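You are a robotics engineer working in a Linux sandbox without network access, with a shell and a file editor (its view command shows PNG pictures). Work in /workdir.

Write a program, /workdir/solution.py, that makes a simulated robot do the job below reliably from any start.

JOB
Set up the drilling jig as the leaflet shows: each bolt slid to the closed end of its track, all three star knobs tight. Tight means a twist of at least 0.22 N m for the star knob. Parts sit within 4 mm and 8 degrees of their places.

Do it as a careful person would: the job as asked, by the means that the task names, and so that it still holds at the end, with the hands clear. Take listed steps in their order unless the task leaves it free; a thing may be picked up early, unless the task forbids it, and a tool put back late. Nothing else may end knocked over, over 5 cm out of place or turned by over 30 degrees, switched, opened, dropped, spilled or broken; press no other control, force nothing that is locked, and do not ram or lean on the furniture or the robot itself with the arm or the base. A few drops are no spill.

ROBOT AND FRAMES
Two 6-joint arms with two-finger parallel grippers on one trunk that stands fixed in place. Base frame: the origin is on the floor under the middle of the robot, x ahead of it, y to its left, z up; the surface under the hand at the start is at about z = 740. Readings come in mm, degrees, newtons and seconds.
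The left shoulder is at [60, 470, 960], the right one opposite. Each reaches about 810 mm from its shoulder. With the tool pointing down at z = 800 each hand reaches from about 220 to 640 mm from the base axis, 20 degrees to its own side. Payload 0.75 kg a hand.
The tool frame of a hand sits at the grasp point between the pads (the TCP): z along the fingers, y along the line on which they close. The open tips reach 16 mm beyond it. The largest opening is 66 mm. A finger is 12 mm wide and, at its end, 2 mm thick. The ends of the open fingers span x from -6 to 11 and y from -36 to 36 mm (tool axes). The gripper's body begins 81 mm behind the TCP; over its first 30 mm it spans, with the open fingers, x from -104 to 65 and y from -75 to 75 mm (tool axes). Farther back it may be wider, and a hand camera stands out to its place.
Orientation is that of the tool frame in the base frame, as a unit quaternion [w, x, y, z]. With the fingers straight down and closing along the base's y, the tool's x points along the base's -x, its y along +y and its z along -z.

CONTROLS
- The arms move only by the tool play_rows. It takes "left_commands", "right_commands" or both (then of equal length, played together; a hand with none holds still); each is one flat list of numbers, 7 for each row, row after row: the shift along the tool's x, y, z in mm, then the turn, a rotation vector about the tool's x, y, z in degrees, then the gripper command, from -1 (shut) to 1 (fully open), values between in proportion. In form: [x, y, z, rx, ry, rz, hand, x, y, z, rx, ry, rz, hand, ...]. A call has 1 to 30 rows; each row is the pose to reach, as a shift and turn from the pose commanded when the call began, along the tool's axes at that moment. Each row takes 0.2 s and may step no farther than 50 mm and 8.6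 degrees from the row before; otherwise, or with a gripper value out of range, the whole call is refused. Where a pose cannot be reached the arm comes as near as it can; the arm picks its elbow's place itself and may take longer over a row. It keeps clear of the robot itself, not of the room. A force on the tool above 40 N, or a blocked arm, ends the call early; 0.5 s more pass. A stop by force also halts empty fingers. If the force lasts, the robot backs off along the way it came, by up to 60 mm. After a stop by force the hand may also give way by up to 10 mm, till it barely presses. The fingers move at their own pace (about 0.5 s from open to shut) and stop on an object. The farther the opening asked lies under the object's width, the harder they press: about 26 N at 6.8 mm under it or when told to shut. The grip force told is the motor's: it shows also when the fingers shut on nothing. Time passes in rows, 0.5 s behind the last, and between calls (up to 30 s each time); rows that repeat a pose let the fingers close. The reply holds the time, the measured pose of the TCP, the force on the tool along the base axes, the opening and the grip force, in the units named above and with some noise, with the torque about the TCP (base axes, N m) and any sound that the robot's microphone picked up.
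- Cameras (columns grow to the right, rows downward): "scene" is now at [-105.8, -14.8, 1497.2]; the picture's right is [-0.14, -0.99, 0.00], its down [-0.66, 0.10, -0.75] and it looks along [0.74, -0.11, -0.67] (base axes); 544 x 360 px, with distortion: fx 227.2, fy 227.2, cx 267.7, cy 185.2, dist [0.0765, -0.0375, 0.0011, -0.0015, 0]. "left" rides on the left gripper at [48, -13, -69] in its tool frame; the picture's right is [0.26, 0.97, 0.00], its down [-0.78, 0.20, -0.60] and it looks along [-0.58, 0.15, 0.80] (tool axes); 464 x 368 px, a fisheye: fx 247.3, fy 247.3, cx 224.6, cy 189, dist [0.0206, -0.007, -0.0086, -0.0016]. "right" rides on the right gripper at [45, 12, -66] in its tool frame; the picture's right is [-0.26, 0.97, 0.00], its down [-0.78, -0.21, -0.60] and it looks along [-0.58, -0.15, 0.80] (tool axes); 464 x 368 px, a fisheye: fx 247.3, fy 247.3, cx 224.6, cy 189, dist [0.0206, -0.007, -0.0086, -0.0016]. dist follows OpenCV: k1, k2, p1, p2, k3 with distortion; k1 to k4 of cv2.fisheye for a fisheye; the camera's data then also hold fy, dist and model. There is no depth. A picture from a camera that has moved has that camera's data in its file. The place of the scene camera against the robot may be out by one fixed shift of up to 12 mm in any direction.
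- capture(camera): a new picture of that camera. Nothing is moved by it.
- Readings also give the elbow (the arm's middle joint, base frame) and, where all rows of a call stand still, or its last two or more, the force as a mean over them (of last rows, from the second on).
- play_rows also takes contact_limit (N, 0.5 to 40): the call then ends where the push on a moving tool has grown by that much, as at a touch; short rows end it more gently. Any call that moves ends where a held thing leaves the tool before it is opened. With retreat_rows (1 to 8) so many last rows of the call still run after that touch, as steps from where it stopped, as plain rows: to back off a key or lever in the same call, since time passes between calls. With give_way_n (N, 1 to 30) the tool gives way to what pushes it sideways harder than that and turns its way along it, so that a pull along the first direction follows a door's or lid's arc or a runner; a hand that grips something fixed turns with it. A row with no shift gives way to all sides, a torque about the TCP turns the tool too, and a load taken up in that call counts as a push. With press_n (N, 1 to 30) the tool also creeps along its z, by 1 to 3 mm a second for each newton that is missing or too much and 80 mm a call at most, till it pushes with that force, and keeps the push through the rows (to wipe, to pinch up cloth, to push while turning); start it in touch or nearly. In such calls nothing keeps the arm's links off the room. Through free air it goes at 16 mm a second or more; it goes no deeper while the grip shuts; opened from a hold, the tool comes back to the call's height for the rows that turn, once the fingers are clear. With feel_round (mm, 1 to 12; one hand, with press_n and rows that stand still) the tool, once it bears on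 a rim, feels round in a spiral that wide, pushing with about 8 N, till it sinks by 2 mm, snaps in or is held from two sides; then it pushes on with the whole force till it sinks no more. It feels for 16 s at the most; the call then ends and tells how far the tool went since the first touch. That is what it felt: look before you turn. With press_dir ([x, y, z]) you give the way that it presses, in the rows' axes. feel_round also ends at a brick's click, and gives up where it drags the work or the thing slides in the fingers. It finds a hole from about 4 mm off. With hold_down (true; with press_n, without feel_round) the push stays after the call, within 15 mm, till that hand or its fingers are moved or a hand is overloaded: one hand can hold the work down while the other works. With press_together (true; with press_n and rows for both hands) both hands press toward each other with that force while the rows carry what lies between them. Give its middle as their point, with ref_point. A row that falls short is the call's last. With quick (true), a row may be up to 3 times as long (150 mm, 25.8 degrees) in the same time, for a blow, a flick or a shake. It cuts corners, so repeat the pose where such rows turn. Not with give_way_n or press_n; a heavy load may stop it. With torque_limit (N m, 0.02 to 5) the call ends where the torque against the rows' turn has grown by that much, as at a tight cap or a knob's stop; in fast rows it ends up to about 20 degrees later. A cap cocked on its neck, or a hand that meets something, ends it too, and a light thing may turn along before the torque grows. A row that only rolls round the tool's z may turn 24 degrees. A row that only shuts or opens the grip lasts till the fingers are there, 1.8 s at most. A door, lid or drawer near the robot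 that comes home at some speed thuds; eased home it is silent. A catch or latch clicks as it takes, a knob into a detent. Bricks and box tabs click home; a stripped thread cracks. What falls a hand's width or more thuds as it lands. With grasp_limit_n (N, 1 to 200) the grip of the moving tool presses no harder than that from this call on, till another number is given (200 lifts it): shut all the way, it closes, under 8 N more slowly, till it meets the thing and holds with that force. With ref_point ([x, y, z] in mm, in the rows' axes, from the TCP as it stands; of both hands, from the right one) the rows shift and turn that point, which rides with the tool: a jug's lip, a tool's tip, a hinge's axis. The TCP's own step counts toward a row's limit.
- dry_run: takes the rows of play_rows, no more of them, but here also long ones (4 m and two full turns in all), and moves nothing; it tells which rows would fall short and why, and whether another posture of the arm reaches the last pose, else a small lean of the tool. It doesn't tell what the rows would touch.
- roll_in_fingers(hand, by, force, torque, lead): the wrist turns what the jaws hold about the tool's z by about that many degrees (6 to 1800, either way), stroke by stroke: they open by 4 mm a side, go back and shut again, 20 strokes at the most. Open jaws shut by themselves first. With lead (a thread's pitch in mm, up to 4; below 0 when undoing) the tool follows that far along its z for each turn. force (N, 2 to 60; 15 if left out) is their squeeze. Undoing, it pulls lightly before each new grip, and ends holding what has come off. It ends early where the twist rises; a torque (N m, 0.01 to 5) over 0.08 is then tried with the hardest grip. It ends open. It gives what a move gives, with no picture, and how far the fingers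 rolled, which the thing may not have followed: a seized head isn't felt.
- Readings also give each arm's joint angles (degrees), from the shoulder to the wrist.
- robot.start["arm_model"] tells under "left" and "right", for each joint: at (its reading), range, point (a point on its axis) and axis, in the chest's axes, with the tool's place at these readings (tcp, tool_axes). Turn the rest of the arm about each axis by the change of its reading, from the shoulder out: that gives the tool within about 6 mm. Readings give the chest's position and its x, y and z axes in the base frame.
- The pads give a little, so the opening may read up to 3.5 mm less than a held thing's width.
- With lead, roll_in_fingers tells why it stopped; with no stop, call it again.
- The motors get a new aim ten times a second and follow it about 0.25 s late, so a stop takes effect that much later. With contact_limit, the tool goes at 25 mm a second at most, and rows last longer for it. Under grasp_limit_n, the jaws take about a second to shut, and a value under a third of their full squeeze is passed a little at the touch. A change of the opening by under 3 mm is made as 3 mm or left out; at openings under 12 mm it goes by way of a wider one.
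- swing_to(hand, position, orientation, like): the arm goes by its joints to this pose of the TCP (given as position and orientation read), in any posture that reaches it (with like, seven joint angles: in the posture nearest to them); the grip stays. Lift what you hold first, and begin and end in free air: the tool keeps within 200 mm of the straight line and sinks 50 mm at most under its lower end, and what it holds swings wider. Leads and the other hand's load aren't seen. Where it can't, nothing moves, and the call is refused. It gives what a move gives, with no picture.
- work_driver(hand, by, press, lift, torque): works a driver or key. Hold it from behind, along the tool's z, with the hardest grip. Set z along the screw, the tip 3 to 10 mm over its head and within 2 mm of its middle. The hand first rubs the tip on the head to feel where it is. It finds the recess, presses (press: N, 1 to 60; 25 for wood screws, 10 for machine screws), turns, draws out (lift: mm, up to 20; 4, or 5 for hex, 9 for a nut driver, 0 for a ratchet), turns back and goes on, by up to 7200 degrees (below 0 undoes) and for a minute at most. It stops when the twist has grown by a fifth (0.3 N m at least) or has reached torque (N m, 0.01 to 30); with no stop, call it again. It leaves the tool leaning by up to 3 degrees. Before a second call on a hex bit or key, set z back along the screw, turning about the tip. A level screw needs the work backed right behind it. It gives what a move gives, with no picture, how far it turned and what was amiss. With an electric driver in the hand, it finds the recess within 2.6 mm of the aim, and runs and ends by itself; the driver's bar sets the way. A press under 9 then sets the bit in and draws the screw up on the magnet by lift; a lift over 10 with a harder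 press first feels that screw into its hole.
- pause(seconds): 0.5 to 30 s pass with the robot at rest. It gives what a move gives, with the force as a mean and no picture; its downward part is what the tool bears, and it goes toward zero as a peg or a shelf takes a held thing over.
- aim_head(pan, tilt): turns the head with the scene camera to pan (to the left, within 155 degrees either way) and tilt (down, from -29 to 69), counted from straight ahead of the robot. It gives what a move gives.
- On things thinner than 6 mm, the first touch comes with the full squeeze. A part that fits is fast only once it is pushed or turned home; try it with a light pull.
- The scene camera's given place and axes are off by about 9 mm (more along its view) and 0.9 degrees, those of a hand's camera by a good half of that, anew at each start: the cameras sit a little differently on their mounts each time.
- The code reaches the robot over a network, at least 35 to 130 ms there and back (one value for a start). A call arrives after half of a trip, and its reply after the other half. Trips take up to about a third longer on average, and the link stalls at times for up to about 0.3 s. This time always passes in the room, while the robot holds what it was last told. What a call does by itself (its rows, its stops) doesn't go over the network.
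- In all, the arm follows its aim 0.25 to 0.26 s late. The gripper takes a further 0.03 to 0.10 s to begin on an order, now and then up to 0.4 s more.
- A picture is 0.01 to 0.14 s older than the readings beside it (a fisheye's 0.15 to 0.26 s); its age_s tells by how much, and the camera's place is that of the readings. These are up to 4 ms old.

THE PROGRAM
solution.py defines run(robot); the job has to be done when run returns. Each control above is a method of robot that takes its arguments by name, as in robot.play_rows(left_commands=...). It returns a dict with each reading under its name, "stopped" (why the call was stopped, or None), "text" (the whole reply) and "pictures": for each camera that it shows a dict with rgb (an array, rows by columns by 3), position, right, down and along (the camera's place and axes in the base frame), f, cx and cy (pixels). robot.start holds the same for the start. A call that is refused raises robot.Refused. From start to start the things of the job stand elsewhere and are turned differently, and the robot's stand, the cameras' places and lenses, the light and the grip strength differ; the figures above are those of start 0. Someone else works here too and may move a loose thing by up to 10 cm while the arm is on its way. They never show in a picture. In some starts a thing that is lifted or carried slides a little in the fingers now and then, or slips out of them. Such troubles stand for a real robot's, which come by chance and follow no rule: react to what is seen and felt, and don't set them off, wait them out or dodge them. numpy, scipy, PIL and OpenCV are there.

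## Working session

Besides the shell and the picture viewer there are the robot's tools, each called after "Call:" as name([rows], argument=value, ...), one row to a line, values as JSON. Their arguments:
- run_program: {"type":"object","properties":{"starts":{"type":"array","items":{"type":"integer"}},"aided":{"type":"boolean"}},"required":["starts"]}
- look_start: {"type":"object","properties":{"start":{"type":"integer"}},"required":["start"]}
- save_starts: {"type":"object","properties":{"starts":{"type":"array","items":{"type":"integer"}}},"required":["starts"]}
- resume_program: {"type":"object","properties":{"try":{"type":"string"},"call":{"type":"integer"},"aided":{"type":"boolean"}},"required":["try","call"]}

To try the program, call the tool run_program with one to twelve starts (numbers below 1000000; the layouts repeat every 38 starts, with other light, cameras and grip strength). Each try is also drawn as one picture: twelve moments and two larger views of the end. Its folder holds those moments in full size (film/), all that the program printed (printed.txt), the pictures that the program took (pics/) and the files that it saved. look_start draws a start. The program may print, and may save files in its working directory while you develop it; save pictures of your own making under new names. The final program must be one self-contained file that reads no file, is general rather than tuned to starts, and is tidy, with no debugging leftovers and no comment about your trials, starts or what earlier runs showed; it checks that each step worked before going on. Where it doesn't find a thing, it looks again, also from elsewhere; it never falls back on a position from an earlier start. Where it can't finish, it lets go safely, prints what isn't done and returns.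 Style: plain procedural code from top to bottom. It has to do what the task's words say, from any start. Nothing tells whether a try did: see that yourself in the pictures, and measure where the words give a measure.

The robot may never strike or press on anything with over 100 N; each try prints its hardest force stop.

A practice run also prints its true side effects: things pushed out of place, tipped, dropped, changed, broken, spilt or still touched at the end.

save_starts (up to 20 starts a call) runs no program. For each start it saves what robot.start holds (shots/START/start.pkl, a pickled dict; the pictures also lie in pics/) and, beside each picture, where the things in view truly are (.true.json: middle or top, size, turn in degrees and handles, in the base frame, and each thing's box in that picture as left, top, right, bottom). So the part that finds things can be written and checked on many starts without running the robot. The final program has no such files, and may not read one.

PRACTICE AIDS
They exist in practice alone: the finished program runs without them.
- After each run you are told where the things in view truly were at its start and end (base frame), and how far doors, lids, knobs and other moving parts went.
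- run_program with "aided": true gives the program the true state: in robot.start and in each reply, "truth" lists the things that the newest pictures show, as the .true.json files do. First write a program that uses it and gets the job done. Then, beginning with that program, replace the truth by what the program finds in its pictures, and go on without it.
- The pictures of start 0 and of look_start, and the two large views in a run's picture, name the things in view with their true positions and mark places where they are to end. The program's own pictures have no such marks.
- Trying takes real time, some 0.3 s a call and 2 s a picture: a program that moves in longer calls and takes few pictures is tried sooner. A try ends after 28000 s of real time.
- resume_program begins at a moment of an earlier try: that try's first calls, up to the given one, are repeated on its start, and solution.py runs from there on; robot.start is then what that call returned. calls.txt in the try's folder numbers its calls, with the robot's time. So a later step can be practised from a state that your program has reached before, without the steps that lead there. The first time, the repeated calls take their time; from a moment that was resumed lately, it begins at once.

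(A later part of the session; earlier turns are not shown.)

```bash
cd /workdir && cat src/c_vision.py src/d_motion.py
```

```text
# ---------------------------------------------------------------- pictures and fitting

CHANNELS = np.array([[1 / 3, 1 / 3, 1 / 3], [0.5, 0.5, -1], [1, -1, 0]], np.float32)


def given_place(picture):
    """The camera's pose as the robot reports it."""
    pose = shift(*picture['position'])
    u, _, v = np.linalg.svd(np.array([picture['right'], picture['down'], picture['along']]).T)
    pose[:3, :3] = u @ v
    return pose


def project(view, points):
    """Pixels of points given in the camera's frame."""
    x, y, z = np.moveaxis(points, -1, 0)
    k = [float(c) for c in view['dist']]
    if view['model'] == 'fisheye':
        r = np.sqrt(x * x + y * y) + 1e-6
        angle = np.minimum(np.arctan2(r, z), 1.35)
        a2 = angle * angle
        scale = angle * (1 + a2 * (k[0] + a2 * (k[1] + a2 * (k[2] + a2 * k[3])))) / r
        u, v = x * scale, y * scale
    else:
        a, b = x / z, y / z
        r2 = np.minimum(a * a + b * b, 3)
        scale = 1 + r2 * (k[0] + r2 * (k[1] + r2 * k[4]))
        u = a * scale + 2 * k[2] * a * b + k[3] * (r2 + 2 * a * a)
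        v = b * scale + k[2] * (r2 + 2 * b * b) + 2 * k[3] * a * b
    return np.stack([view['f'] * u + view['cx'], view['fy'] * v + view['cy']], -1)


def pixels(view, points):
    return project(view, apply(inv(view['eye']), points))


def sample(image, uv):
    return cv2.remap(image, np.ascontiguousarray(uv, np.float32), None, cv2.INTER_LINEAR)


def develop(picture, eye):
    """A view: the picture with its camera's pose, its brightness, yellow and red, and their slopes."""
    view = {key: picture[key] for key in ('rgb', 'f', 'fy', 'cx', 'cy', 'dist', 'model')}
    image = cv2.GaussianBlur(picture['rgb'].astype(np.float32), (0, 0), 0.7)
    level = 8 * (cv2.GaussianBlur(image, (0, 0), 3) + 25)
    view['slopes'] = [cv2.Sobel(image, cv2.CV_32F, a, 1 - a) / level @ CHANNELS.T for a in (1, 0)]
    view['tone'] = np.log(image + 25) @ CHANNELS.T
    view['eye'] = eye
    view['free'] = np.zeros(image.shape[:2], np.float32)
    view['free'][2:-2, 2:-2] = 1
    if view['model'] == 'fisheye':
        v, u = np.indices(image.shape[:2])
        view['free'][np.hypot(u - view['cx'], v - view['cy']) > 248] = 0
    return view


def mask_fingers(view, mount, width):
    outline = np.array([[-45, 12, -100], [-26, 6, -50], [-2, -0.6, 16.8], [10.5, -0.6, 16.8], [17, 14, -15],
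                        [24, 45, -42], [40, 130, -70], [-45, 130, -100]], float)
    dense = np.concatenate([np.linspace(a, b, 12) for a, b in zip(outline, np.roll(outline, -1, 0))])
    for s in (-1, 1):
        uv = project(view, apply(inv(mount), (dense + [0, width / 2, 0]) * [1, s, 1]))
        cv2.fillPoly(view['free'], [np.round(uv).astype(np.int32)], 0)


def blocked(points, rays, length, solids):
    """Whether the rays from the points run through one of the solids within that length."""
    hit = np.zeros(len(points), bool)
    for planes in solids:
        rate = rays @ planes[:, :3].T
        reach = -(points @ planes[:, :3].T + planes[:, 3] + 0.25) / np.where(np.abs(rate) < 1e-9, 1e-9, rate)
        enter = np.where(rate <= -1e-9, reach, 0).max(1)
        hit |= np.maximum(enter, 0) < np.minimum(np.where(rate > -1e-9, reach, 1e9).min(1), length)
    return hit


def showing(view, model, pose, screens=()):
    """The edge points of a shape that a camera can see: place, direction across, tint and length."""
    eye = spot(inv(pose) @ view['eye'])
    facing = np.einsum('mfk,mk->mf', model['faces'], eye - model['at'])
    crease = (facing > 0).all(1)
    sharp = (model['faces'][:, 0] * model['faces'][:, 1]).sum(1) < 0.5
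    keep = np.nonzero(~(facing < 0).all(1) & (~crease | sharp))[0]
    at, crease, plain = model['at'][keep], crease[keep], ~model['faces'][keep].any((1, 2))
    far = norm(eye - at, axis=1)
    rays = (eye - at) / far[:, None]
    crease |= ~plain & blocked(at, -rays, 1e3, model['solids'])
    across = np.cross(model['along'][keep], rays)
    length = norm(across, axis=1) * view['f'] / far
    across = unit(across) * np.where((across * model['inward'][keep]).sum(1) < 0, -1, 1)[:, None]
    weight = np.minimum(length / 4, 1.5) * np.where(crease, model['creases'], 1)
    seen = (weight > 0) & ~blocked(at, rays, far, model['solids'] + [planes @ pose for planes in screens])
    return at[seen], across[seen], (model['tint'][keep] * ~crease[:, None])[seen], weight[seen]


def trace(view, uv, normals, tints, reach):
    """For each point, how far along its normal the likeliest edge lies, and how clear that edge is."""
    steps = span(np.ceil(2 * reach) / 2 + 0.5, 0.5)
    probes = uv[:, None] + steps[:, None] * normals[:, None]
    du, dv = (sample(slope, probes) for slope in view['slopes'])
    nu, nv = normals[:, 0, None, None], normals[:, 1, None, None]
    over, along, signed = du * nu + dv * nv, dv * nu - du * nv, tints.any(1)[:, None]
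    rise = np.where(signed, (over * tints[:, None]).sum(2), norm(over, axis=2))
    skew = np.where(signed, np.abs((along * tints[:, None]).sum(2)), norm(along, axis=2))
    strength = np.maximum(rise - 1.2 * skew, 0) * (sample(view['free'], probes) > 0.5)
    peak = (rise[:, 1:-1] >= rise[:, :-2]) & (rise[:, 1:-1] > rise[:, 2:])
    merit = peak * (strength / (strength + 0.06))[:, 1:-1] * np.exp(-(steps[1:-1] / reach) ** 2)
    row, k = np.arange(len(uv)), merit.argmax(1) + 1
    a, b, c = rise[row, k - 1], rise[row, k], rise[row, k + 1]
    offset = steps[k] + 0.5 * np.clip(0.5 * (a - c) / np.minimum(a - 2 * b + c, -1e-9), -0.5, 0.5)
    found = (strength[row, k] * (merit.max(1) > 0)) ** 2
    return offset, found / (found + 0.025 ** 2)


def refine(views, model, pose, spread, reaches=(8, 5, 3, 2, 2), expected=None, screens=()):
    """Fit a shape to the edges in some views.

    The pose is believed to lie within spread (mm and degrees along its own axes) of the expected one.
    The result holds the pose, the fit's information and the share of the edges that was found, on the
    whole and in the worst parts of the outline.
    """
    expected = pose if expected is None else expected
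    prior = np.diag(1 / np.square(spread)) if np.ndim(spread) == 1 else spread
    for reach in reaches:
        rows = [np.zeros((0, 10))]
        for view in views:
            at, across, tints, weight = showing(view, model, pose, screens)
            camera = inv(view['eye']) @ pose
            uv = project(view, apply(camera, at))
            free = sample(view['free'], uv[None])[0] > 0.9 if len(at) else []
            if not np.any(free):
                continue
            at, across, tints, weight, uv = at[free], across[free], tints[free], weight[free], uv[free]
            rates = np.stack([project(view, apply(camera, at + 0.05 * e)) - uv for e in np.eye(3)], 1) / 0.05
            sight = unit(at - spot(inv(camera)))
            tangent = unit(np.einsum('mk,mku->mu', np.cross(across, sight), rates))
            normals = tangent[:, ::-1] * [1, -1]
            pull = np.einsum('mku,mu->mk', rates, normals)
            sign = np.sign((pull * across).sum(1))[:, None]
            offset, clear = trace(view, uv, normals * sign, tints, reach)
            bearing = np.arctan2(*(uv - uv.mean(0)).T)
            rows.append(np.c_[pull * sign, np.radians(np.cross(at, pull * sign)), offset, clear, weight, bearing])
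        rows = np.concatenate(rows)
        slope, (offset, clear, weight, bearing) = rows[:, :6], rows[:, 6:].T
        step, home = np.zeros(6), gap(pose, expected)
        for scale in np.geomspace(reach / 2, max(0.35, reach / 8), 6):
            trust = weight * clear / (1 + ((slope @ step - offset) / scale) ** 2) / max(scale, 0.5) ** 2 / 8
            information = slope.T @ (slope * trust[:, None])
            step = np.linalg.solve(information + prior, slope.T @ (trust * offset) + prior @ home)
        pose = pose @ nudge(step)
    found, order = weight * clear * np.exp(-(slope @ step - offset) ** 2), np.argsort(bearing)
    sector = (7.999 * np.cumsum(weight[order]) / (weight.sum() + 1e-9)).astype(int)
    shares = np.sort(np.bincount(sector, found[order], 8)) * 8 / (weight.sum() + 2)
    return {'pose': pose, 'match': shares.mean(), 'all round': shares[:3].mean(), 'information': information,
            'across y': found @ slope[:, 1] ** 2 / (weight @ slope[:, 1] ** 2 + 4)}


def belief(pose, point, spread, frame=np.eye(4)):
    """How firmly a pose is believed, from the spread of one of its points and of its attitude along a frame's axes."""
    axes, lever = frame[:3, :3].T @ pose[:3, :3], np.radians(np.cross(np.eye(3), point)).T
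    rates = np.block([[axes, axes @ lever], [np.zeros((3, 3)), axes]]) / np.array(spread, float)[:, None]
    return rates.T @ rates


def sweep(views, model, poses, shifts, width, count, screens=()):
    """Score each pose at each shift by the contrast across its edges; return the best few that differ."""
    scores = np.zeros((len(poses), len(shifts)))
    for score, pose in zip(scores, poses):
        seen = np.zeros(len(shifts))
        total = 0.0
        for view in views:
            at, across, tints, weight = showing(view, model, pose, screens)
            if not len(at):
                continue
            chosen = np.searchsorted(np.cumsum(weight), (np.arange(48) + 0.5) / 48 * weight.sum())
            at, across, tints = at[chosen], across[chosen], tints[chosen].astype(np.float32)
            camera = inv(view['eye'])
            probes = apply(camera @ pose, np.r_[at + width * across, at - width * across]).astype(np.float32)
            uv = project(view, probes + (shifts @ camera[:3, :3].T).astype(np.float32)[:, None])
            tone, free = sample(view['tone'], uv), sample(view['free'], uv)
            step, free = tone[:, :48] - tone[:, 48:], free[:, :48] * free[:, 48:]
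            rise = np.where(tints.any(1), np.einsum('smk,mk->sm', step, tints),
                            np.sqrt(np.einsum('smk,smk->sm', step, step)) - 0.04)
            score += (free * rise / (np.abs(rise) + 0.12)).sum(1)
            seen += free.sum(1)
            total += 48
        score /= np.maximum(seen, 0.5 * total + 1)
    best, origins = [], np.array([pose[:3, 3] for pose in poses])[:, None] + shifts
    turns = np.array([pose[:3, :3].ravel() for pose in poses])
    for _ in range(count):
        p, s = np.unravel_index(scores.argmax(), scores.shape)
        best.append((scores[p, s], shift(*shifts[s]) @ poses[p]))
        alike = norm(turns - turns[p], axis=1) < 0.6
        scores[alike[:, None] & (norm(origins - origins[p, s], axis=2) < 3 * width)] = -1
    return best


def search(views, model, poses, shifts, width, spread, count=4, reaches=(10, 6, 4, 3, 2, 2), screens=()):
    """The best fit of a shape that starts from one of many coarse guesses."""
    fits = [refine(views, model, pose, spread, reaches, screens=screens)
            for _, pose in sweep(views, model, poses, shifts, width, count, screens)]
    return max(fits, key=lambda fit: fit['match'])


# ---------------------------------------------------------------- moving an arm

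FRICTION = np.array([0.25, 0.6, 0.4, 0.03, 0.03, 0.08])
MOST_SAG = np.array([3, 5, 5, 3, 4, 1])
ROLL_END = 172.5


def read_pose(reply, side):
    w, x, y, z = reply[side + '_orientation']
    pose = shift(*reply[side + '_position'])
    pose[:3, :3] = Rotation.from_quat([x, y, z, w]).as_matrix()
    return pose


def new_arm(robot, side):
    pose = read_pose(robot.start, side)
    q = inverse(side, pose)
    return {'robot': robot, 'side': side, 'errors': np.zeros(9), 'command': pose, 'q': q, 'aim': q,
            'way': np.zeros(6), 'sag': np.zeros(6), 'friction': FRICTION.copy(), 'opening': FULL_WIDTH,
            'width': robot.start[side + '_width'], 'reply': robot.start, 'load': None, 'mount': None,
            'given_mount': inv(pose) @ given_place(robot.start['pictures'][side])}


def tool(arm):
    return true_pose(arm['side'], arm['errors'], arm['q'])


def aimed(arm):
    """Where the tool would be if nothing held it back."""
    return true_pose(arm['side'], arm['errors'], arm['aim'])


def note(arm, reply):
    arm['reply'], arm['width'] = reply, reply[arm['side'] + '_width']
    arm['q'] = inverse(arm['side'], read_pose(reply, arm['side']))


def resume(arm):
    """After the robot has moved the arm by itself, take the command to be where the arm now is."""
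    arm.update(aim=arm['q'], way=np.zeros(6), sag=np.zeros(6), command=forward(arm['side'], arm['q']))


def drive(arm, path, free=True, pace=(45.0, 8.0), rest=0, **options):
    """Play a path of joint angles, leading each joint by what its sag and friction will hold back.

    In free air the lag that remains at the end corrects the estimates of both.
    """
    side, before, old_way = arm['side'], arm['q'], arm['way']
    poses = [arm['command']]
    for q in path:
        q = np.r_[q[:5], np.clip(arm['aim'][5] + wrap(q[5] - arm['aim'][5]), -ROLL_END, ROLL_END)]
        arm['way'] = np.where(np.abs(q - arm['aim']) > 0.01, np.sign(q - arm['aim']), arm['way'])
        arm['aim'] = q
        pose = forward(side, q + arm['sag'] + arm['way'] * arm['friction'])
        step = gap(poses[-1], pose)
        poses += between(poses[-1], pose, 1 + int(max(norm(step[:3]) / pace[0], norm(step[3:]) / pace[1])))
    poses = poses[1:] + poses[-1:] * rest
    for first in range(0, len(poses), 30):
        rows = [[*gap(arm['command'], pose), 2 * arm['opening'] / FULL_WIDTH - 1] for pose in poses[first:first + 30]]
        reply = arm['robot'].play_rows(**{side + '_commands': [float(v) for v in np.ravel(rows)]}, **options)
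        arm['command'] = poses[first:first + 30][-1]
        note(arm, reply)
        if reply['stopped']:
            resume(arm)
            if 'torque_limit' in options and 'torque' in reply['stopped']:
                return
            raise Trouble(f"the {side} arm was stopped ({reply['stopped']})")
    if free and np.abs(arm['aim'] - arm['q']).max() > 3: say('  LATE', arm['aim'] - arm['q'], arm['sag'], len(poses))
    if free and np.abs(arm['aim'] - arm['q']).max() > 6:
        resume(arm)
        raise Trouble(f'the {side} arm did not get where it was sent')
    if free:
        late = np.clip(arm['aim'] - arm['q'], -2, 2)
        turned_back = (arm['way'] * old_way < 0) & (norm((arm['q'] - before)[:3]) < 4)
        share = 0.35 * turned_back * np.clip(late, -0.5, 0.5)
        arm['friction'] = np.clip(arm['friction'] + share * arm['way'], 0.5 * FRICTION, 1.7 * FRICTION)
        arm['sag'] = np.clip(arm['sag'] + late - share, -MOST_SAG, MOST_SAG)
        arm['aim'] = arm['q']


def glide(arm, goal, step=15.0, **options):
    """Move the tool along a straight line."""
    start = aimed(arm)
    way = gap(start, goal)
    path = between(start, goal, 1 + int(max(norm(way[:3]) / step, norm(way[3:]) / 6)))
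    drive(arm, joints_for(arm, np.array(path)), **options)


def settle(arm, goal, point=(0, 0, 0), within=(2.0, 4.0)):
    """Bring a point that rides with the tool near to where the goal pose has it, sideways and in height."""
    for _ in range(4):
        now = tool(arm)
        miss, askew = spot(goal, *point) - spot(now, *point), norm(gap(now, goal)[3:])
        if norm(miss[:2]) < within[0] and abs(miss[2]) < within[1] and askew < 1.2:
            break
        q = joints_for(arm, goal)
        drive(arm, [np.where(np.abs(q - arm['q']) > [0.08, 0.15, 0.2, 0.25, 0.25, 0.25], q, arm['q'])])


def offset(pose, goal, point):
    """How far a point that rides with a pose is from where the goal has it, and the turn, along the room's axes."""
    return np.r_[spot(pose, *point) - spot(goal, *point), goal[:3, :3] @ gap(goal, pose)[3:]]


def ease(arm, way, step=3.0, free=False, **options):
    """Shift the tool's aim by a short way along the room's axes."""
    glide(arm, shift(*way) @ aimed(arm), step, free=free, **options)


def wrist_turns(arm, point, moves):
    """The turns of the joints that shift a point of the tool by x and y and turn it about the upright, with the wrist alone."""
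    now = tool(arm)
    rates = [offset(true_pose(arm['side'], arm['errors'], arm['q'] + step), now, point)[[0, 1, 5]] for step in np.eye(6)[3:]]
    return np.array(moves) @ inv(rates) @ np.eye(6)[3:]


def swivel(arm, point, moves):
    """Make small moves with the wrist, which does not stick."""
    drive(arm, arm['aim'] + wrist_turns(arm, point, moves), free=False)


def slack(arm):
    """Where the tool would be if nothing held its wrist back."""
    return true_pose(arm['side'], arm['errors'], np.r_[arm['q'][:3], arm['aim'][3:]])


def feed(arm, point, way, moves, **options):
    """Shift the tool's aim by a short way while the wrist makes small moves."""
    path = joints_for(arm, np.array(between(aimed(arm), shift(*way) @ aimed(arm), len(moves))))
    drive(arm, path + wrist_turns(arm, point, moves), free=False, **options)


def trim(arm, goal, point, tries=3):
    """Line a point of the tool up with a pose, at whatever height it is."""
    for _ in range(tries):
        off = offset(tool(arm), goal, point)
        if norm(off[:2]) < 0.4 and abs(off[5]) < 0.3:
            break
        swivel(arm, point, [-off[[0, 1, 5]]])


def poise(arm, goal, point):
    """Come straight down on a pose, so that the joints are set for going on downward."""
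    glide(arm, shift(z=10) @ goal, step=8, rest=1)
    settle(arm, shift(z=10) @ goal, point)
    ease(arm, -offset(tool(arm), goal, point)[2] * UP, free=True)
    trim(arm, goal, point, 1)


def pressing(arm, point):
    """How far under a point of the tool its aim lies; each millimetre makes about two newtons."""
    return offset(tool(arm), aimed(arm), point)[2]


def lower(arm, goal, point, height):
    """Come down to a height over the goal in ever shorter steps, or until the tool is held up.

    The large joints are then relieved of their lead, so that their friction holds them fast.
    """
    for _ in range(12):
        over = offset(tool(arm), goal, point)[2] - height
        if over < 0.3 or pressing(arm, point) > 3.5:
            break
        ease(arm, -min(0.25 + 0.5 * over, 2.5) * UP)
    arm.update(aim=np.r_[arm['q'][:3], arm['aim'][3:]], way=arm['way'] * [0, 0, 0, 1, 1, 1])
    drive(arm, [arm['aim']], free=False)


def roll(arm, angle, **options):
    """Turn the last joint alone to an angle; return the twist that the tool meets there."""
    drive(arm, np.linspace(arm['aim'], np.r_[arm['aim'][:5], angle], 2 + int(abs(angle - arm['aim'][5]) / 110))[1:],
          free=False, pace=(45.0, 21.0), **options)
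    return arm['reply'][arm['side'] + '_ft_torque'][2]


def reachable(arm, pose):
    """The pose, drawn in toward the shoulder if the wrist could not get that far."""
    wrist = spot(pose, z=-HAND) - shoulder(arm['side']) - arm['errors'][6:]
    excess = norm(wrist[:2]) - np.sqrt(595.0 ** 2 - wrist[2] ** 2)
    return shift(*-max(excess, 0) * unit(wrist[:2])) @ pose


def sweep_of(arm, start, goal):
    """The tool's poses when the joints turn evenly from one pose to another."""
    first, last = joints_for(arm, np.array([start, goal]))
    count = 2 + int(max(np.abs(last - first).max() / 7, norm(spot(goal) - spot(start)) / 30))
    return np.array([true_pose(arm['side'], arm['errors'], q) for q in np.linspace(first, last, count + 1)])


def travel(arm, goal, height, **options):
    """Go up to a height, over to the goal by the joints, and down to it."""
    start = tool(arm)
    ends = [reachable(arm, shift(z=max(height - pose[2, 3], 0)) @ pose) for pose in (start, goal)]
    path = between(start, ends[0], 1 + int(norm(spot(ends[0]) - spot(start)) / 20))
    way = sweep_of(arm, *ends)
    for pose, level in zip(way[1:], np.linspace(ends[0][2, 3], ends[1][2, 3], len(way))[1:]):
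        path.append(reachable(arm, shift(z=max(level - pose[2, 3], 0)) @ pose))
    path += between(ends[1], goal, 1 + int(norm(spot(ends[1]) - spot(goal)) / 20))
    path = joints_for(arm, np.array(path))
    path[:, 3:] = np.clip(path[:, 3:], JOINT_LOW[3:] - 4, JOINT_HIGH[3:] + 4)
    drive(arm, path, **options)


def set_fingers(arm, opening):
    if opening == arm['opening'] and abs(arm['width'] - opening) < 2:
        return
    arm['opening'] = float(opening)
    row = [0.0] * 6 + [2 * arm['opening'] / FULL_WIDTH - 1]
    note(arm, arm['robot'].play_rows(**{arm['side'] + '_commands': row}, grasp_limit_n=200))


def park(arm):
    home = shift(330, 470 * SIDES[arm['side']], 960) @ DOWN
    if norm(spot(tool(arm)) - spot(home)) > 40:
        travel(arm, home, 930)


def snap(arm):
    """A view from the hand's camera."""
    side = arm['side']
    picture = arm['robot'].capture(camera=side)['pictures'][side]
    arm['q'] = inverse(side, given_place(picture) @ inv(arm['given_mount']))
    view = develop(picture, None if arm['mount'] is None else tool(arm) @ arm['mount'])
    view['q'], view['tool'] = arm['q'], tool(arm)
    if arm['mount'] is not None:
        mask_fingers(view, arm['mount'], arm['width'])
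    return view
```

```bash
cd /workdir && cat src/e_calibration.py src/f_survey.py
```

```text
# ---------------------------------------------------------------- calibration

ATTITUDES = np.array([turn('z', toward) @ turn('y', -lean) @ turn('z', roll - toward) @ DOWN
                      for lean in (0, 15, 30, 45) for toward in range(0, 360 if lean else 1, 30)
                      for roll in range(0, 360, 15)])


def find_mount(arm):
    """Find where the hand's camera sits from the outline of the fingers in its picture."""
    s = SIDES[arm['side']]
    usual = shift(48, -12.5 * s, -68.5)
    u, _, v = np.linalg.svd([[0.256 * s, -0.7765, -0.5765], [0.967, 0.2065 * s, 0.152 * s], [0, -0.596, 0.803]])
    usual[:3, :3] = u @ v
    view = dict(snap(arm), eye=np.eye(4))
    model = finger_shape(arm['width'], inv(usual))
    fit = max((refine([view], model, shift(z=z), [3, 3, 7, 0.3, 0.3, 0.3], (30, 20, 15, 10, 6, 4, 3, 3), np.eye(4))
               for z in span(18, 6)), key=lambda fit: fit['match'])
    arm['mount'] = usual @ inv(fit['pose'])
    return fit['match']


def viewpoints(arm, point, distance, floor):
    """Tool poses above a floor that show the point between the finger tips, with their strain."""
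    camera = spot(arm['mount'])
    seen = camera + distance * unit(np.array([12, 0, 16]) - camera)
    poses = ATTITUDES.copy()
    poses[:, :3, 3] = point - spot(ATTITUDES, *seen)
    cost = strain(arm, poses)
    lowest = apply(poses, gripper_points(FULL_WIDTH))[..., 2].min(1)
    good = np.isfinite(cost) & (lowest > floor)
    return poses[good], cost[good]


def look_over(cell):
    picture = cell['robot'].capture(camera='scene')['pictures']['scene']
    return develop(picture, given_place(picture))


def in_scene(view, model, middle, yaws):
    """Roughly where a large thing lies, in the scene camera's view."""
    poses = [flat(*middle[:2], yaw, middle[2]) for yaw in yaws]
    return search([view], model, poses, lattice(span(176, 8), span(256, 8), [0]), 6, [20, 20, 3, 0.5, 0.5, 8], 6,
                  (4, 3, 2, 1.5))


def solve_errors(cell):
    """Joint offsets and shoulder shifts of both arms that best explain all sightings of the base."""
    sides = list(SIDES)

    def residuals(x):
        errors, place = x[:18].reshape(2, 9), x[18:]
        misses = [weight @ gap(true_pose(side, errors[sides.index(side)], q) @ seen, flat(*place))
                  for side, q, seen, weight in cell['sightings']]
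        return np.r_[np.ravel(misses), (errors / np.repeat([2.5, 8], [6, 3])).ravel(), (place - cell['rough base']) / [25, 25, 3]]

    start = np.r_[np.ravel([cell[side]['errors'] for side in sides]), cell['rough base']]
    x = least_squares(residuals, start, loss='soft_l1', f_scale=2, max_nfev=30).x
    for side, errors in zip(sides, x[:18].reshape(2, 9)):
        cell[side]['errors'] = errors
    cell['base'] = flat(*x[-3:])


def sight_base(cell, arm, rough):
    """Look at the base and let the sighting correct the arm's model."""
    view = snap(arm)
    if rough:
        poses = [cell['base'] @ turn('z', flip + yaw) for flip in (0, 180) for yaw in span(9, 3)]
        fit = search([view], BASE, poses, lattice(span(84, 6), span(84, 6), span(30, 15)), 5,
                     [20, 20, 20, 5, 5, 5], 10, (20, 14, 10, 6, 4, 3, 2, 2))
    else:
        poses = [cell['base'] @ turn('z', yaw) for yaw in span(4, 2)]
        fit = search([view], BASE, poses, lattice(span(21, 3), span(21, 3), span(12, 6)), 3,
                     [10, 10, 10, 3, 3, 3], 5, (14, 10, 6, 4, 3, 2, 2))
    if fit['match'] < 0.55:
        return False
    if gap(cell['base'], fit['pose'])[5] ** 2 > 90 ** 2:
        cell['rough base'][2] += 180
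    doubt = inv(fit['information'] + 1e-3 * np.eye(6)) + np.diag(np.repeat([0.6, 0.2], 3) ** 2)
    cell['sightings'].append((arm['side'], view['q'], inv(view['tool']) @ fit['pose'], np.linalg.cholesky(inv(doubt)).T))
    solve_errors(cell)
    return True


def calibrate(cell, arm, count):
    """Sight the base from postures that differ as much as they can."""
    used = [q for side, q, *_ in cell['sightings'] if side == arm['side']]
    tried = list(used)
    for _ in range(count + 3):
        options = [viewpoints(arm, spot(cell['base'], z=BASE_TOP), distance, TABLE + 80) for distance in (175, 240)]
        poses, cost = (np.concatenate(column) for column in zip(*options))
        cost += 0.03 * np.maximum(apply(poses, gripper_points(FULL_WIDTH))[..., 0].max(1) - cell['base'][0, 3] - 60, 0)
        q = joints_for(arm, poses)
        if used:
            cost -= np.min([norm((q - old) / [20, 25, 30, 50, 30, 150], axis=1) for old in tried], 0)
        else:
            cost += np.abs(q[:, [3, 5]]).sum(1) / 60 + sum(norm(q - old, axis=1) < 25 for old in tried)
        travel(arm, poses[cost.argmin()], TABLE + 130, rest=2)
        tried.append(arm['q'])
        if sight_base(cell, arm, len(used) < 2):
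            used.append(arm['q'])
            count -= 1
            if not count:
                return
    raise Trouble('the base was not recognised')


# ---------------------------------------------------------------- what lies where

CELL, MAP_ORIGIN, MAP_SIZE = 2.0, np.array([100.0, -760.0]), (420, 760)
COUNTS = {'insert': 1, 'bolt': 3, 'fence': 1, 'knob': 3, 'stop': 1}
GRAIN = {'insert': 4.0, 'bolt': 2.0, 'fence': 4.0, 'knob': 3.0, 'stop': 3.5}
CONVINCING = {'insert': 0.36, 'bolt': 0.2, 'fence': 0.36, 'knob': 0.32, 'stop': 0.4}


def cells(points):
    return np.clip(np.round((points[..., :2] - MAP_ORIGIN) / CELL), 0, np.subtract(MAP_SIZE, 1)).astype(np.int32)


def height_at(heights, points):
    index = cells(np.asarray(points))
    return heights[index[..., 0], index[..., 1]]


def footprint(points):
    layer = np.zeros(MAP_SIZE, np.uint8)
    return cv2.fillConvexPoly(layer, cv2.convexHull(np.ascontiguousarray(cells(points)[:, ::-1])), 1) > 0


def widen(heights, radius):
    return cv2.dilate(heights, cv2.getStructuringElement(cv2.MORPH_ELLIPSE, (2 * int(radius / CELL) + 1,) * 2))


def height_map(cell, parts, with_base=True):
    """The height of the table, the fixtures, the base and some parts, seen from above."""
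    heights = np.full(MAP_SIZE, TABLE, np.float32)
    if with_base:
        sunk = [(box(x - 6, x + 6, -100, TRACK_END, 0, 0), 0.5) for x in (-TRACK_X, TRACK_X)]
        sunk += [(box(-x, x, -y, y, 0, 0) + [*POCKET, 0], POCKET_DEPTH) for x, y in ((48, 19), (27, 27))]
        for outline, depth in [(BASE['bodies'][0], 0)] + sunk:
            heights[footprint(apply(cell['base'], outline))] = TABLE + BASE_TOP - depth
    things = [(FIXTURES[name], pose) for name, pose in cell['fixtures'].items()]
    for model, pose in things + [(KINDS[part['kind']], part['pose']) for part in parts]:
        for body in model['bodies']:
            points = apply(pose, body)
            heights = np.maximum(heights, footprint(points) * np.float32(points[:, 2].max()))
    return heights


def others(cell, part=None):
    """The parts that lie about or are fitted, except one."""
    return [other for other in cell['parts'] if other is not part and other['state'] != 'held']


def fitted(cell, kind):
    return next((part for part in cell['parts'] if part['kind'] == kind and part['state'] == 'fitted'), None)


def on_base(cell, part):
    x, y, z = spot(inv(cell['base']), *centre(part))
    return abs(x) < 150 and abs(y) < 100 and z > BASE_TOP


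def screens_of(cell, but=None):
    """The solids of all parts but one, in the room's frame."""
    return [planes @ inv(part['pose']) for part in cell['parts'] if part is not but
            for planes in KINDS[part['kind']]['solids']]


def clearness(view, points, margin=10):
    """How well a view shows some points: 0 where they are hidden or outside it."""
    free = cv2.erode(view['free'], np.ones((2 * margin + 1,) * 2, np.uint8), borderValue=0)
    uv = np.clip(pixels(view, points), -1, 1000)
    return sample(free, uv[:, None])[:, 0] * (200 / norm(points - spot(view['eye']), axis=1)) ** 4


def corner_strength(view):
    du, dv = view['slopes']
    weight = cv2.erode(view['free'], np.ones((5, 5), np.uint8)) / ((du * du + dv * dv).sum(2) + 0.04 ** 2)
    a, b, c = (cv2.GaussianBlur(x.sum(2) * weight, (0, 0), 6) for x in (du * du, du * dv, dv * dv))
    return (a + c) / 2 - np.hypot((a - c) / 2, b)


def redness(view):
    return cv2.GaussianBlur(np.maximum(view['tone'][..., 2] - 0.55, 0) * view['free'], (0, 0), 10)


def leads(cell, views, cue, count):
    """The places over the table where a cue is strongest."""
    points = lattice(np.arange(cell['edge'] + 25, 800, 5), span(580, 5), [TABLE + 20])
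    points = points[height_at(height_map(cell, []), points) < TABLE + 60]
    weights = np.array([clearness(view, points) for view in views])
    values = np.array([sample(cue(view), pixels(view, points)[:, None])[:, 0] for view in views])
    strength = (weights * values).sum(0) / (weights.sum(0) + 0.15)
    found = []
    while len(found) < count and strength.max() > 0.02:
        found.append(points[strength.argmax()])
        strength[norm(points - found[-1], axis=1) < 28] = 0
    return found


def weigh(views, kind, pose, screens=()):
    """Fit a part from a rough pose; its match is taken view by view, as views never quite agree."""
    model, grain = KINDS[kind], GRAIN[kind] * (1.6 if len(views) == 1 else 1)
    prior = belief(pose, model['middle'], [8, 8, 3, 8, 8, 15])
    pose = refine(views, model, pose, prior, (3 * grain, 2 * grain, grain + 1, 3), screens=screens)['pose']
    prior = belief(pose, model['middle'], [2] * 6)
    fits = [refine([view], model, pose, prior, (4, 3, 2), screens=screens) for view in views]
    return {'kind': kind, 'pose': pose, 'state': 'loose', 'match': np.mean([(fit['match'], fit['all round']) for fit in fits])}


def recognise(cell, views, kind, point, radius, but=None):
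    """The best fit of a part of one kind that lies, in any way, within a radius of a point."""
    shown = [clearness(view, np.array([point]), 12)[0] + 1e-9 for view in views]
    views = [views[k] for k in np.argsort(shown)[::-1][:2] if shown[k] > 0.2 * max(shown)]
    ground = height_map(cell, [part for part in others(cell, but) if part['kind'] in ('fence', 'insert')])
    shifts = lattice(span(radius, GRAIN[kind]), span(radius, GRAIN[kind]), [0])
    shifts = shifts[norm(shifts, axis=1) <= radius * 1.15]
    shifts[:, 2] = height_at(ground, shifts + point) - height_at(ground, point)
    poses = shift(*point[:2], height_at(ground, point)) @ resting(kind, 5 if kind == 'fence' else 15)[0]
    guesses = sweep(views, KINDS[kind], poses, shifts, 0.75 * GRAIN[kind], 4)
    parts = [weigh(views, kind, pose) for _, pose in guesses]
    for part in parts:
        part['match'] *= any(clearness(view, centre(part)[None], 8)[0] > 0.05 for view in views)
    return max(parts, key=lambda part: part['match'])


def missing(cell, kind):
    return COUNTS[kind] - sum(part['kind'] == kind for part in cell['parts'])


def taken(cell, point, margin):
    """Whether a point lies at a small part that is known already, or where a closer look showed nothing."""
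    places = [centre(part) for part in others(cell) if part['kind'] != 'fence'] + cell['false leads']
    return any(norm((place - point)[:2]) < margin for place in places)


def explain(cell, views):
    """Fit the large things to some views; return copies of the views without those things' edges."""
    spread, reaches = [12, 12, 3, 1, 1, 4], (20, 14, 9, 6, 4, 3)
    for name, pose in cell['fixtures'].items():
        fit = refine(views, FIXTURES[name], pose, spread, reaches, screens=screens_of(cell))
        if fit['all round'] > 0.1:
            cell['fixtures'][name] = flat(*fit['pose'][:2, 3], heading(fit['pose']))
    things = [(FIXTURES[name], pose) for name, pose in cell['fixtures'].items()] + [(BASE, cell['base'])]
    for part in others(cell):
        if part['kind'] == 'fence':
            if part['state'] == 'loose':
                part['pose'] = refine(views, KINDS['fence'], part['pose'], spread, reaches)['pose']
            things.append((KINDS['fence'], part['pose']))
    edges = [apply(pose, np.r_[model['at'], np.array(convex(model['bodies'][0], ANY, 4))[:, :3]]) for model, pose in things]
    sheet = apply(cell['fixtures']['leaflet'], FIXTURES['leaflet']['at'])
    plain = []
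    for view in views:
        unknown = np.ones(view['free'].shape, np.uint8)
        for u, v in pixels(view, np.concatenate(edges)).round().astype(int):
            cv2.circle(unknown, (u, v), 4, 0, -1)
        cv2.fillPoly(unknown, [pixels(view, sheet).round().astype(np.int32)], 0)
        plain.append(dict(view, slopes=[slope * unknown[..., None] for slope in view['slopes']]))
    return plain


def gather(cell, views):
    """Add the missing small parts that some views show to the list of parts."""
    plain = explain(cell, views)
    tiles = lattice(np.arange(cell['edge'] + 60, 720, 70), span(560, 70), [TABLE])
    shown = np.max([clearness(view, tiles) for view in views], 0)
    tiles = [tiles[k] for k in np.argsort(tiles[:, 1]) if shown[k] > 0.2]
    corners = leads(cell, plain, corner_strength, 12)
    for kind, places, radius in (('fence', tiles, 44), ('stop', leads(cell, views, redness, 2), 21), ('knob', corners, 18),
                                 ('bolt', corners, 22), ('insert', tiles, 44)):
        found = []
        for point in places:
            if sum(part['match'] > CONVINCING[kind] + 0.15 for part in found) >= missing(cell, kind):
                break
            if places is tiles or not taken(cell, point, 26):
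                part = recognise(cell, plain if places is tiles else views, kind, point, radius)
                rivals = [other['match'] for other in found if norm(centre(other) - centre(part)) < 20]
                if part['match'] > max(rivals + [CONVINCING[kind]]) and not taken(cell, centre(part), 18):
                    found = [other for other in found if norm(centre(other) - centre(part)) >= 20] + [part]
        cell['parts'] += sorted(found, key=lambda part: -part['match'])[:missing(cell, kind)]


def table_edge(view):
    """How far ahead the table begins."""
    model = shape(line([0, -450, 0], [0, 450, 0], [1, 0, 0], BRIGHT, 80))
    steps = sweep([view], model, [flat(300, 0, yaw) for yaw in span(6, 1)], lattice(span(120, 3), [0], [0]), 5, 6)
    return max(pose[0, 3] for score, pose in steps if score >= 0.65 * steps[0][0])


def find_large_things(cell, view):
    """Find the boards, the leaflet, the fence and the table's edge in the scene camera's view."""
    for name, middle in (('knob board', (500, 300)), ('fence board', (500, -300)), ('leaflet', (820, 0))):
        cell['fixtures'][name] = in_scene(view, FIXTURES[name], (*middle, TABLE), range(-130, -49, 5))['pose']
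    cell['edge'] = table_edge(view)
    fit = in_scene(view, KINDS['fence'], (490, -250, TABLE + BOARD_TOP), range(0, 360, 6))
    if missing(cell, 'fence') and fit['match'] > CONVINCING['fence']:
        cell['parts'].append({'kind': 'fence', 'pose': fit['pose'], 'state': 'loose', 'match': fit['match']})
```

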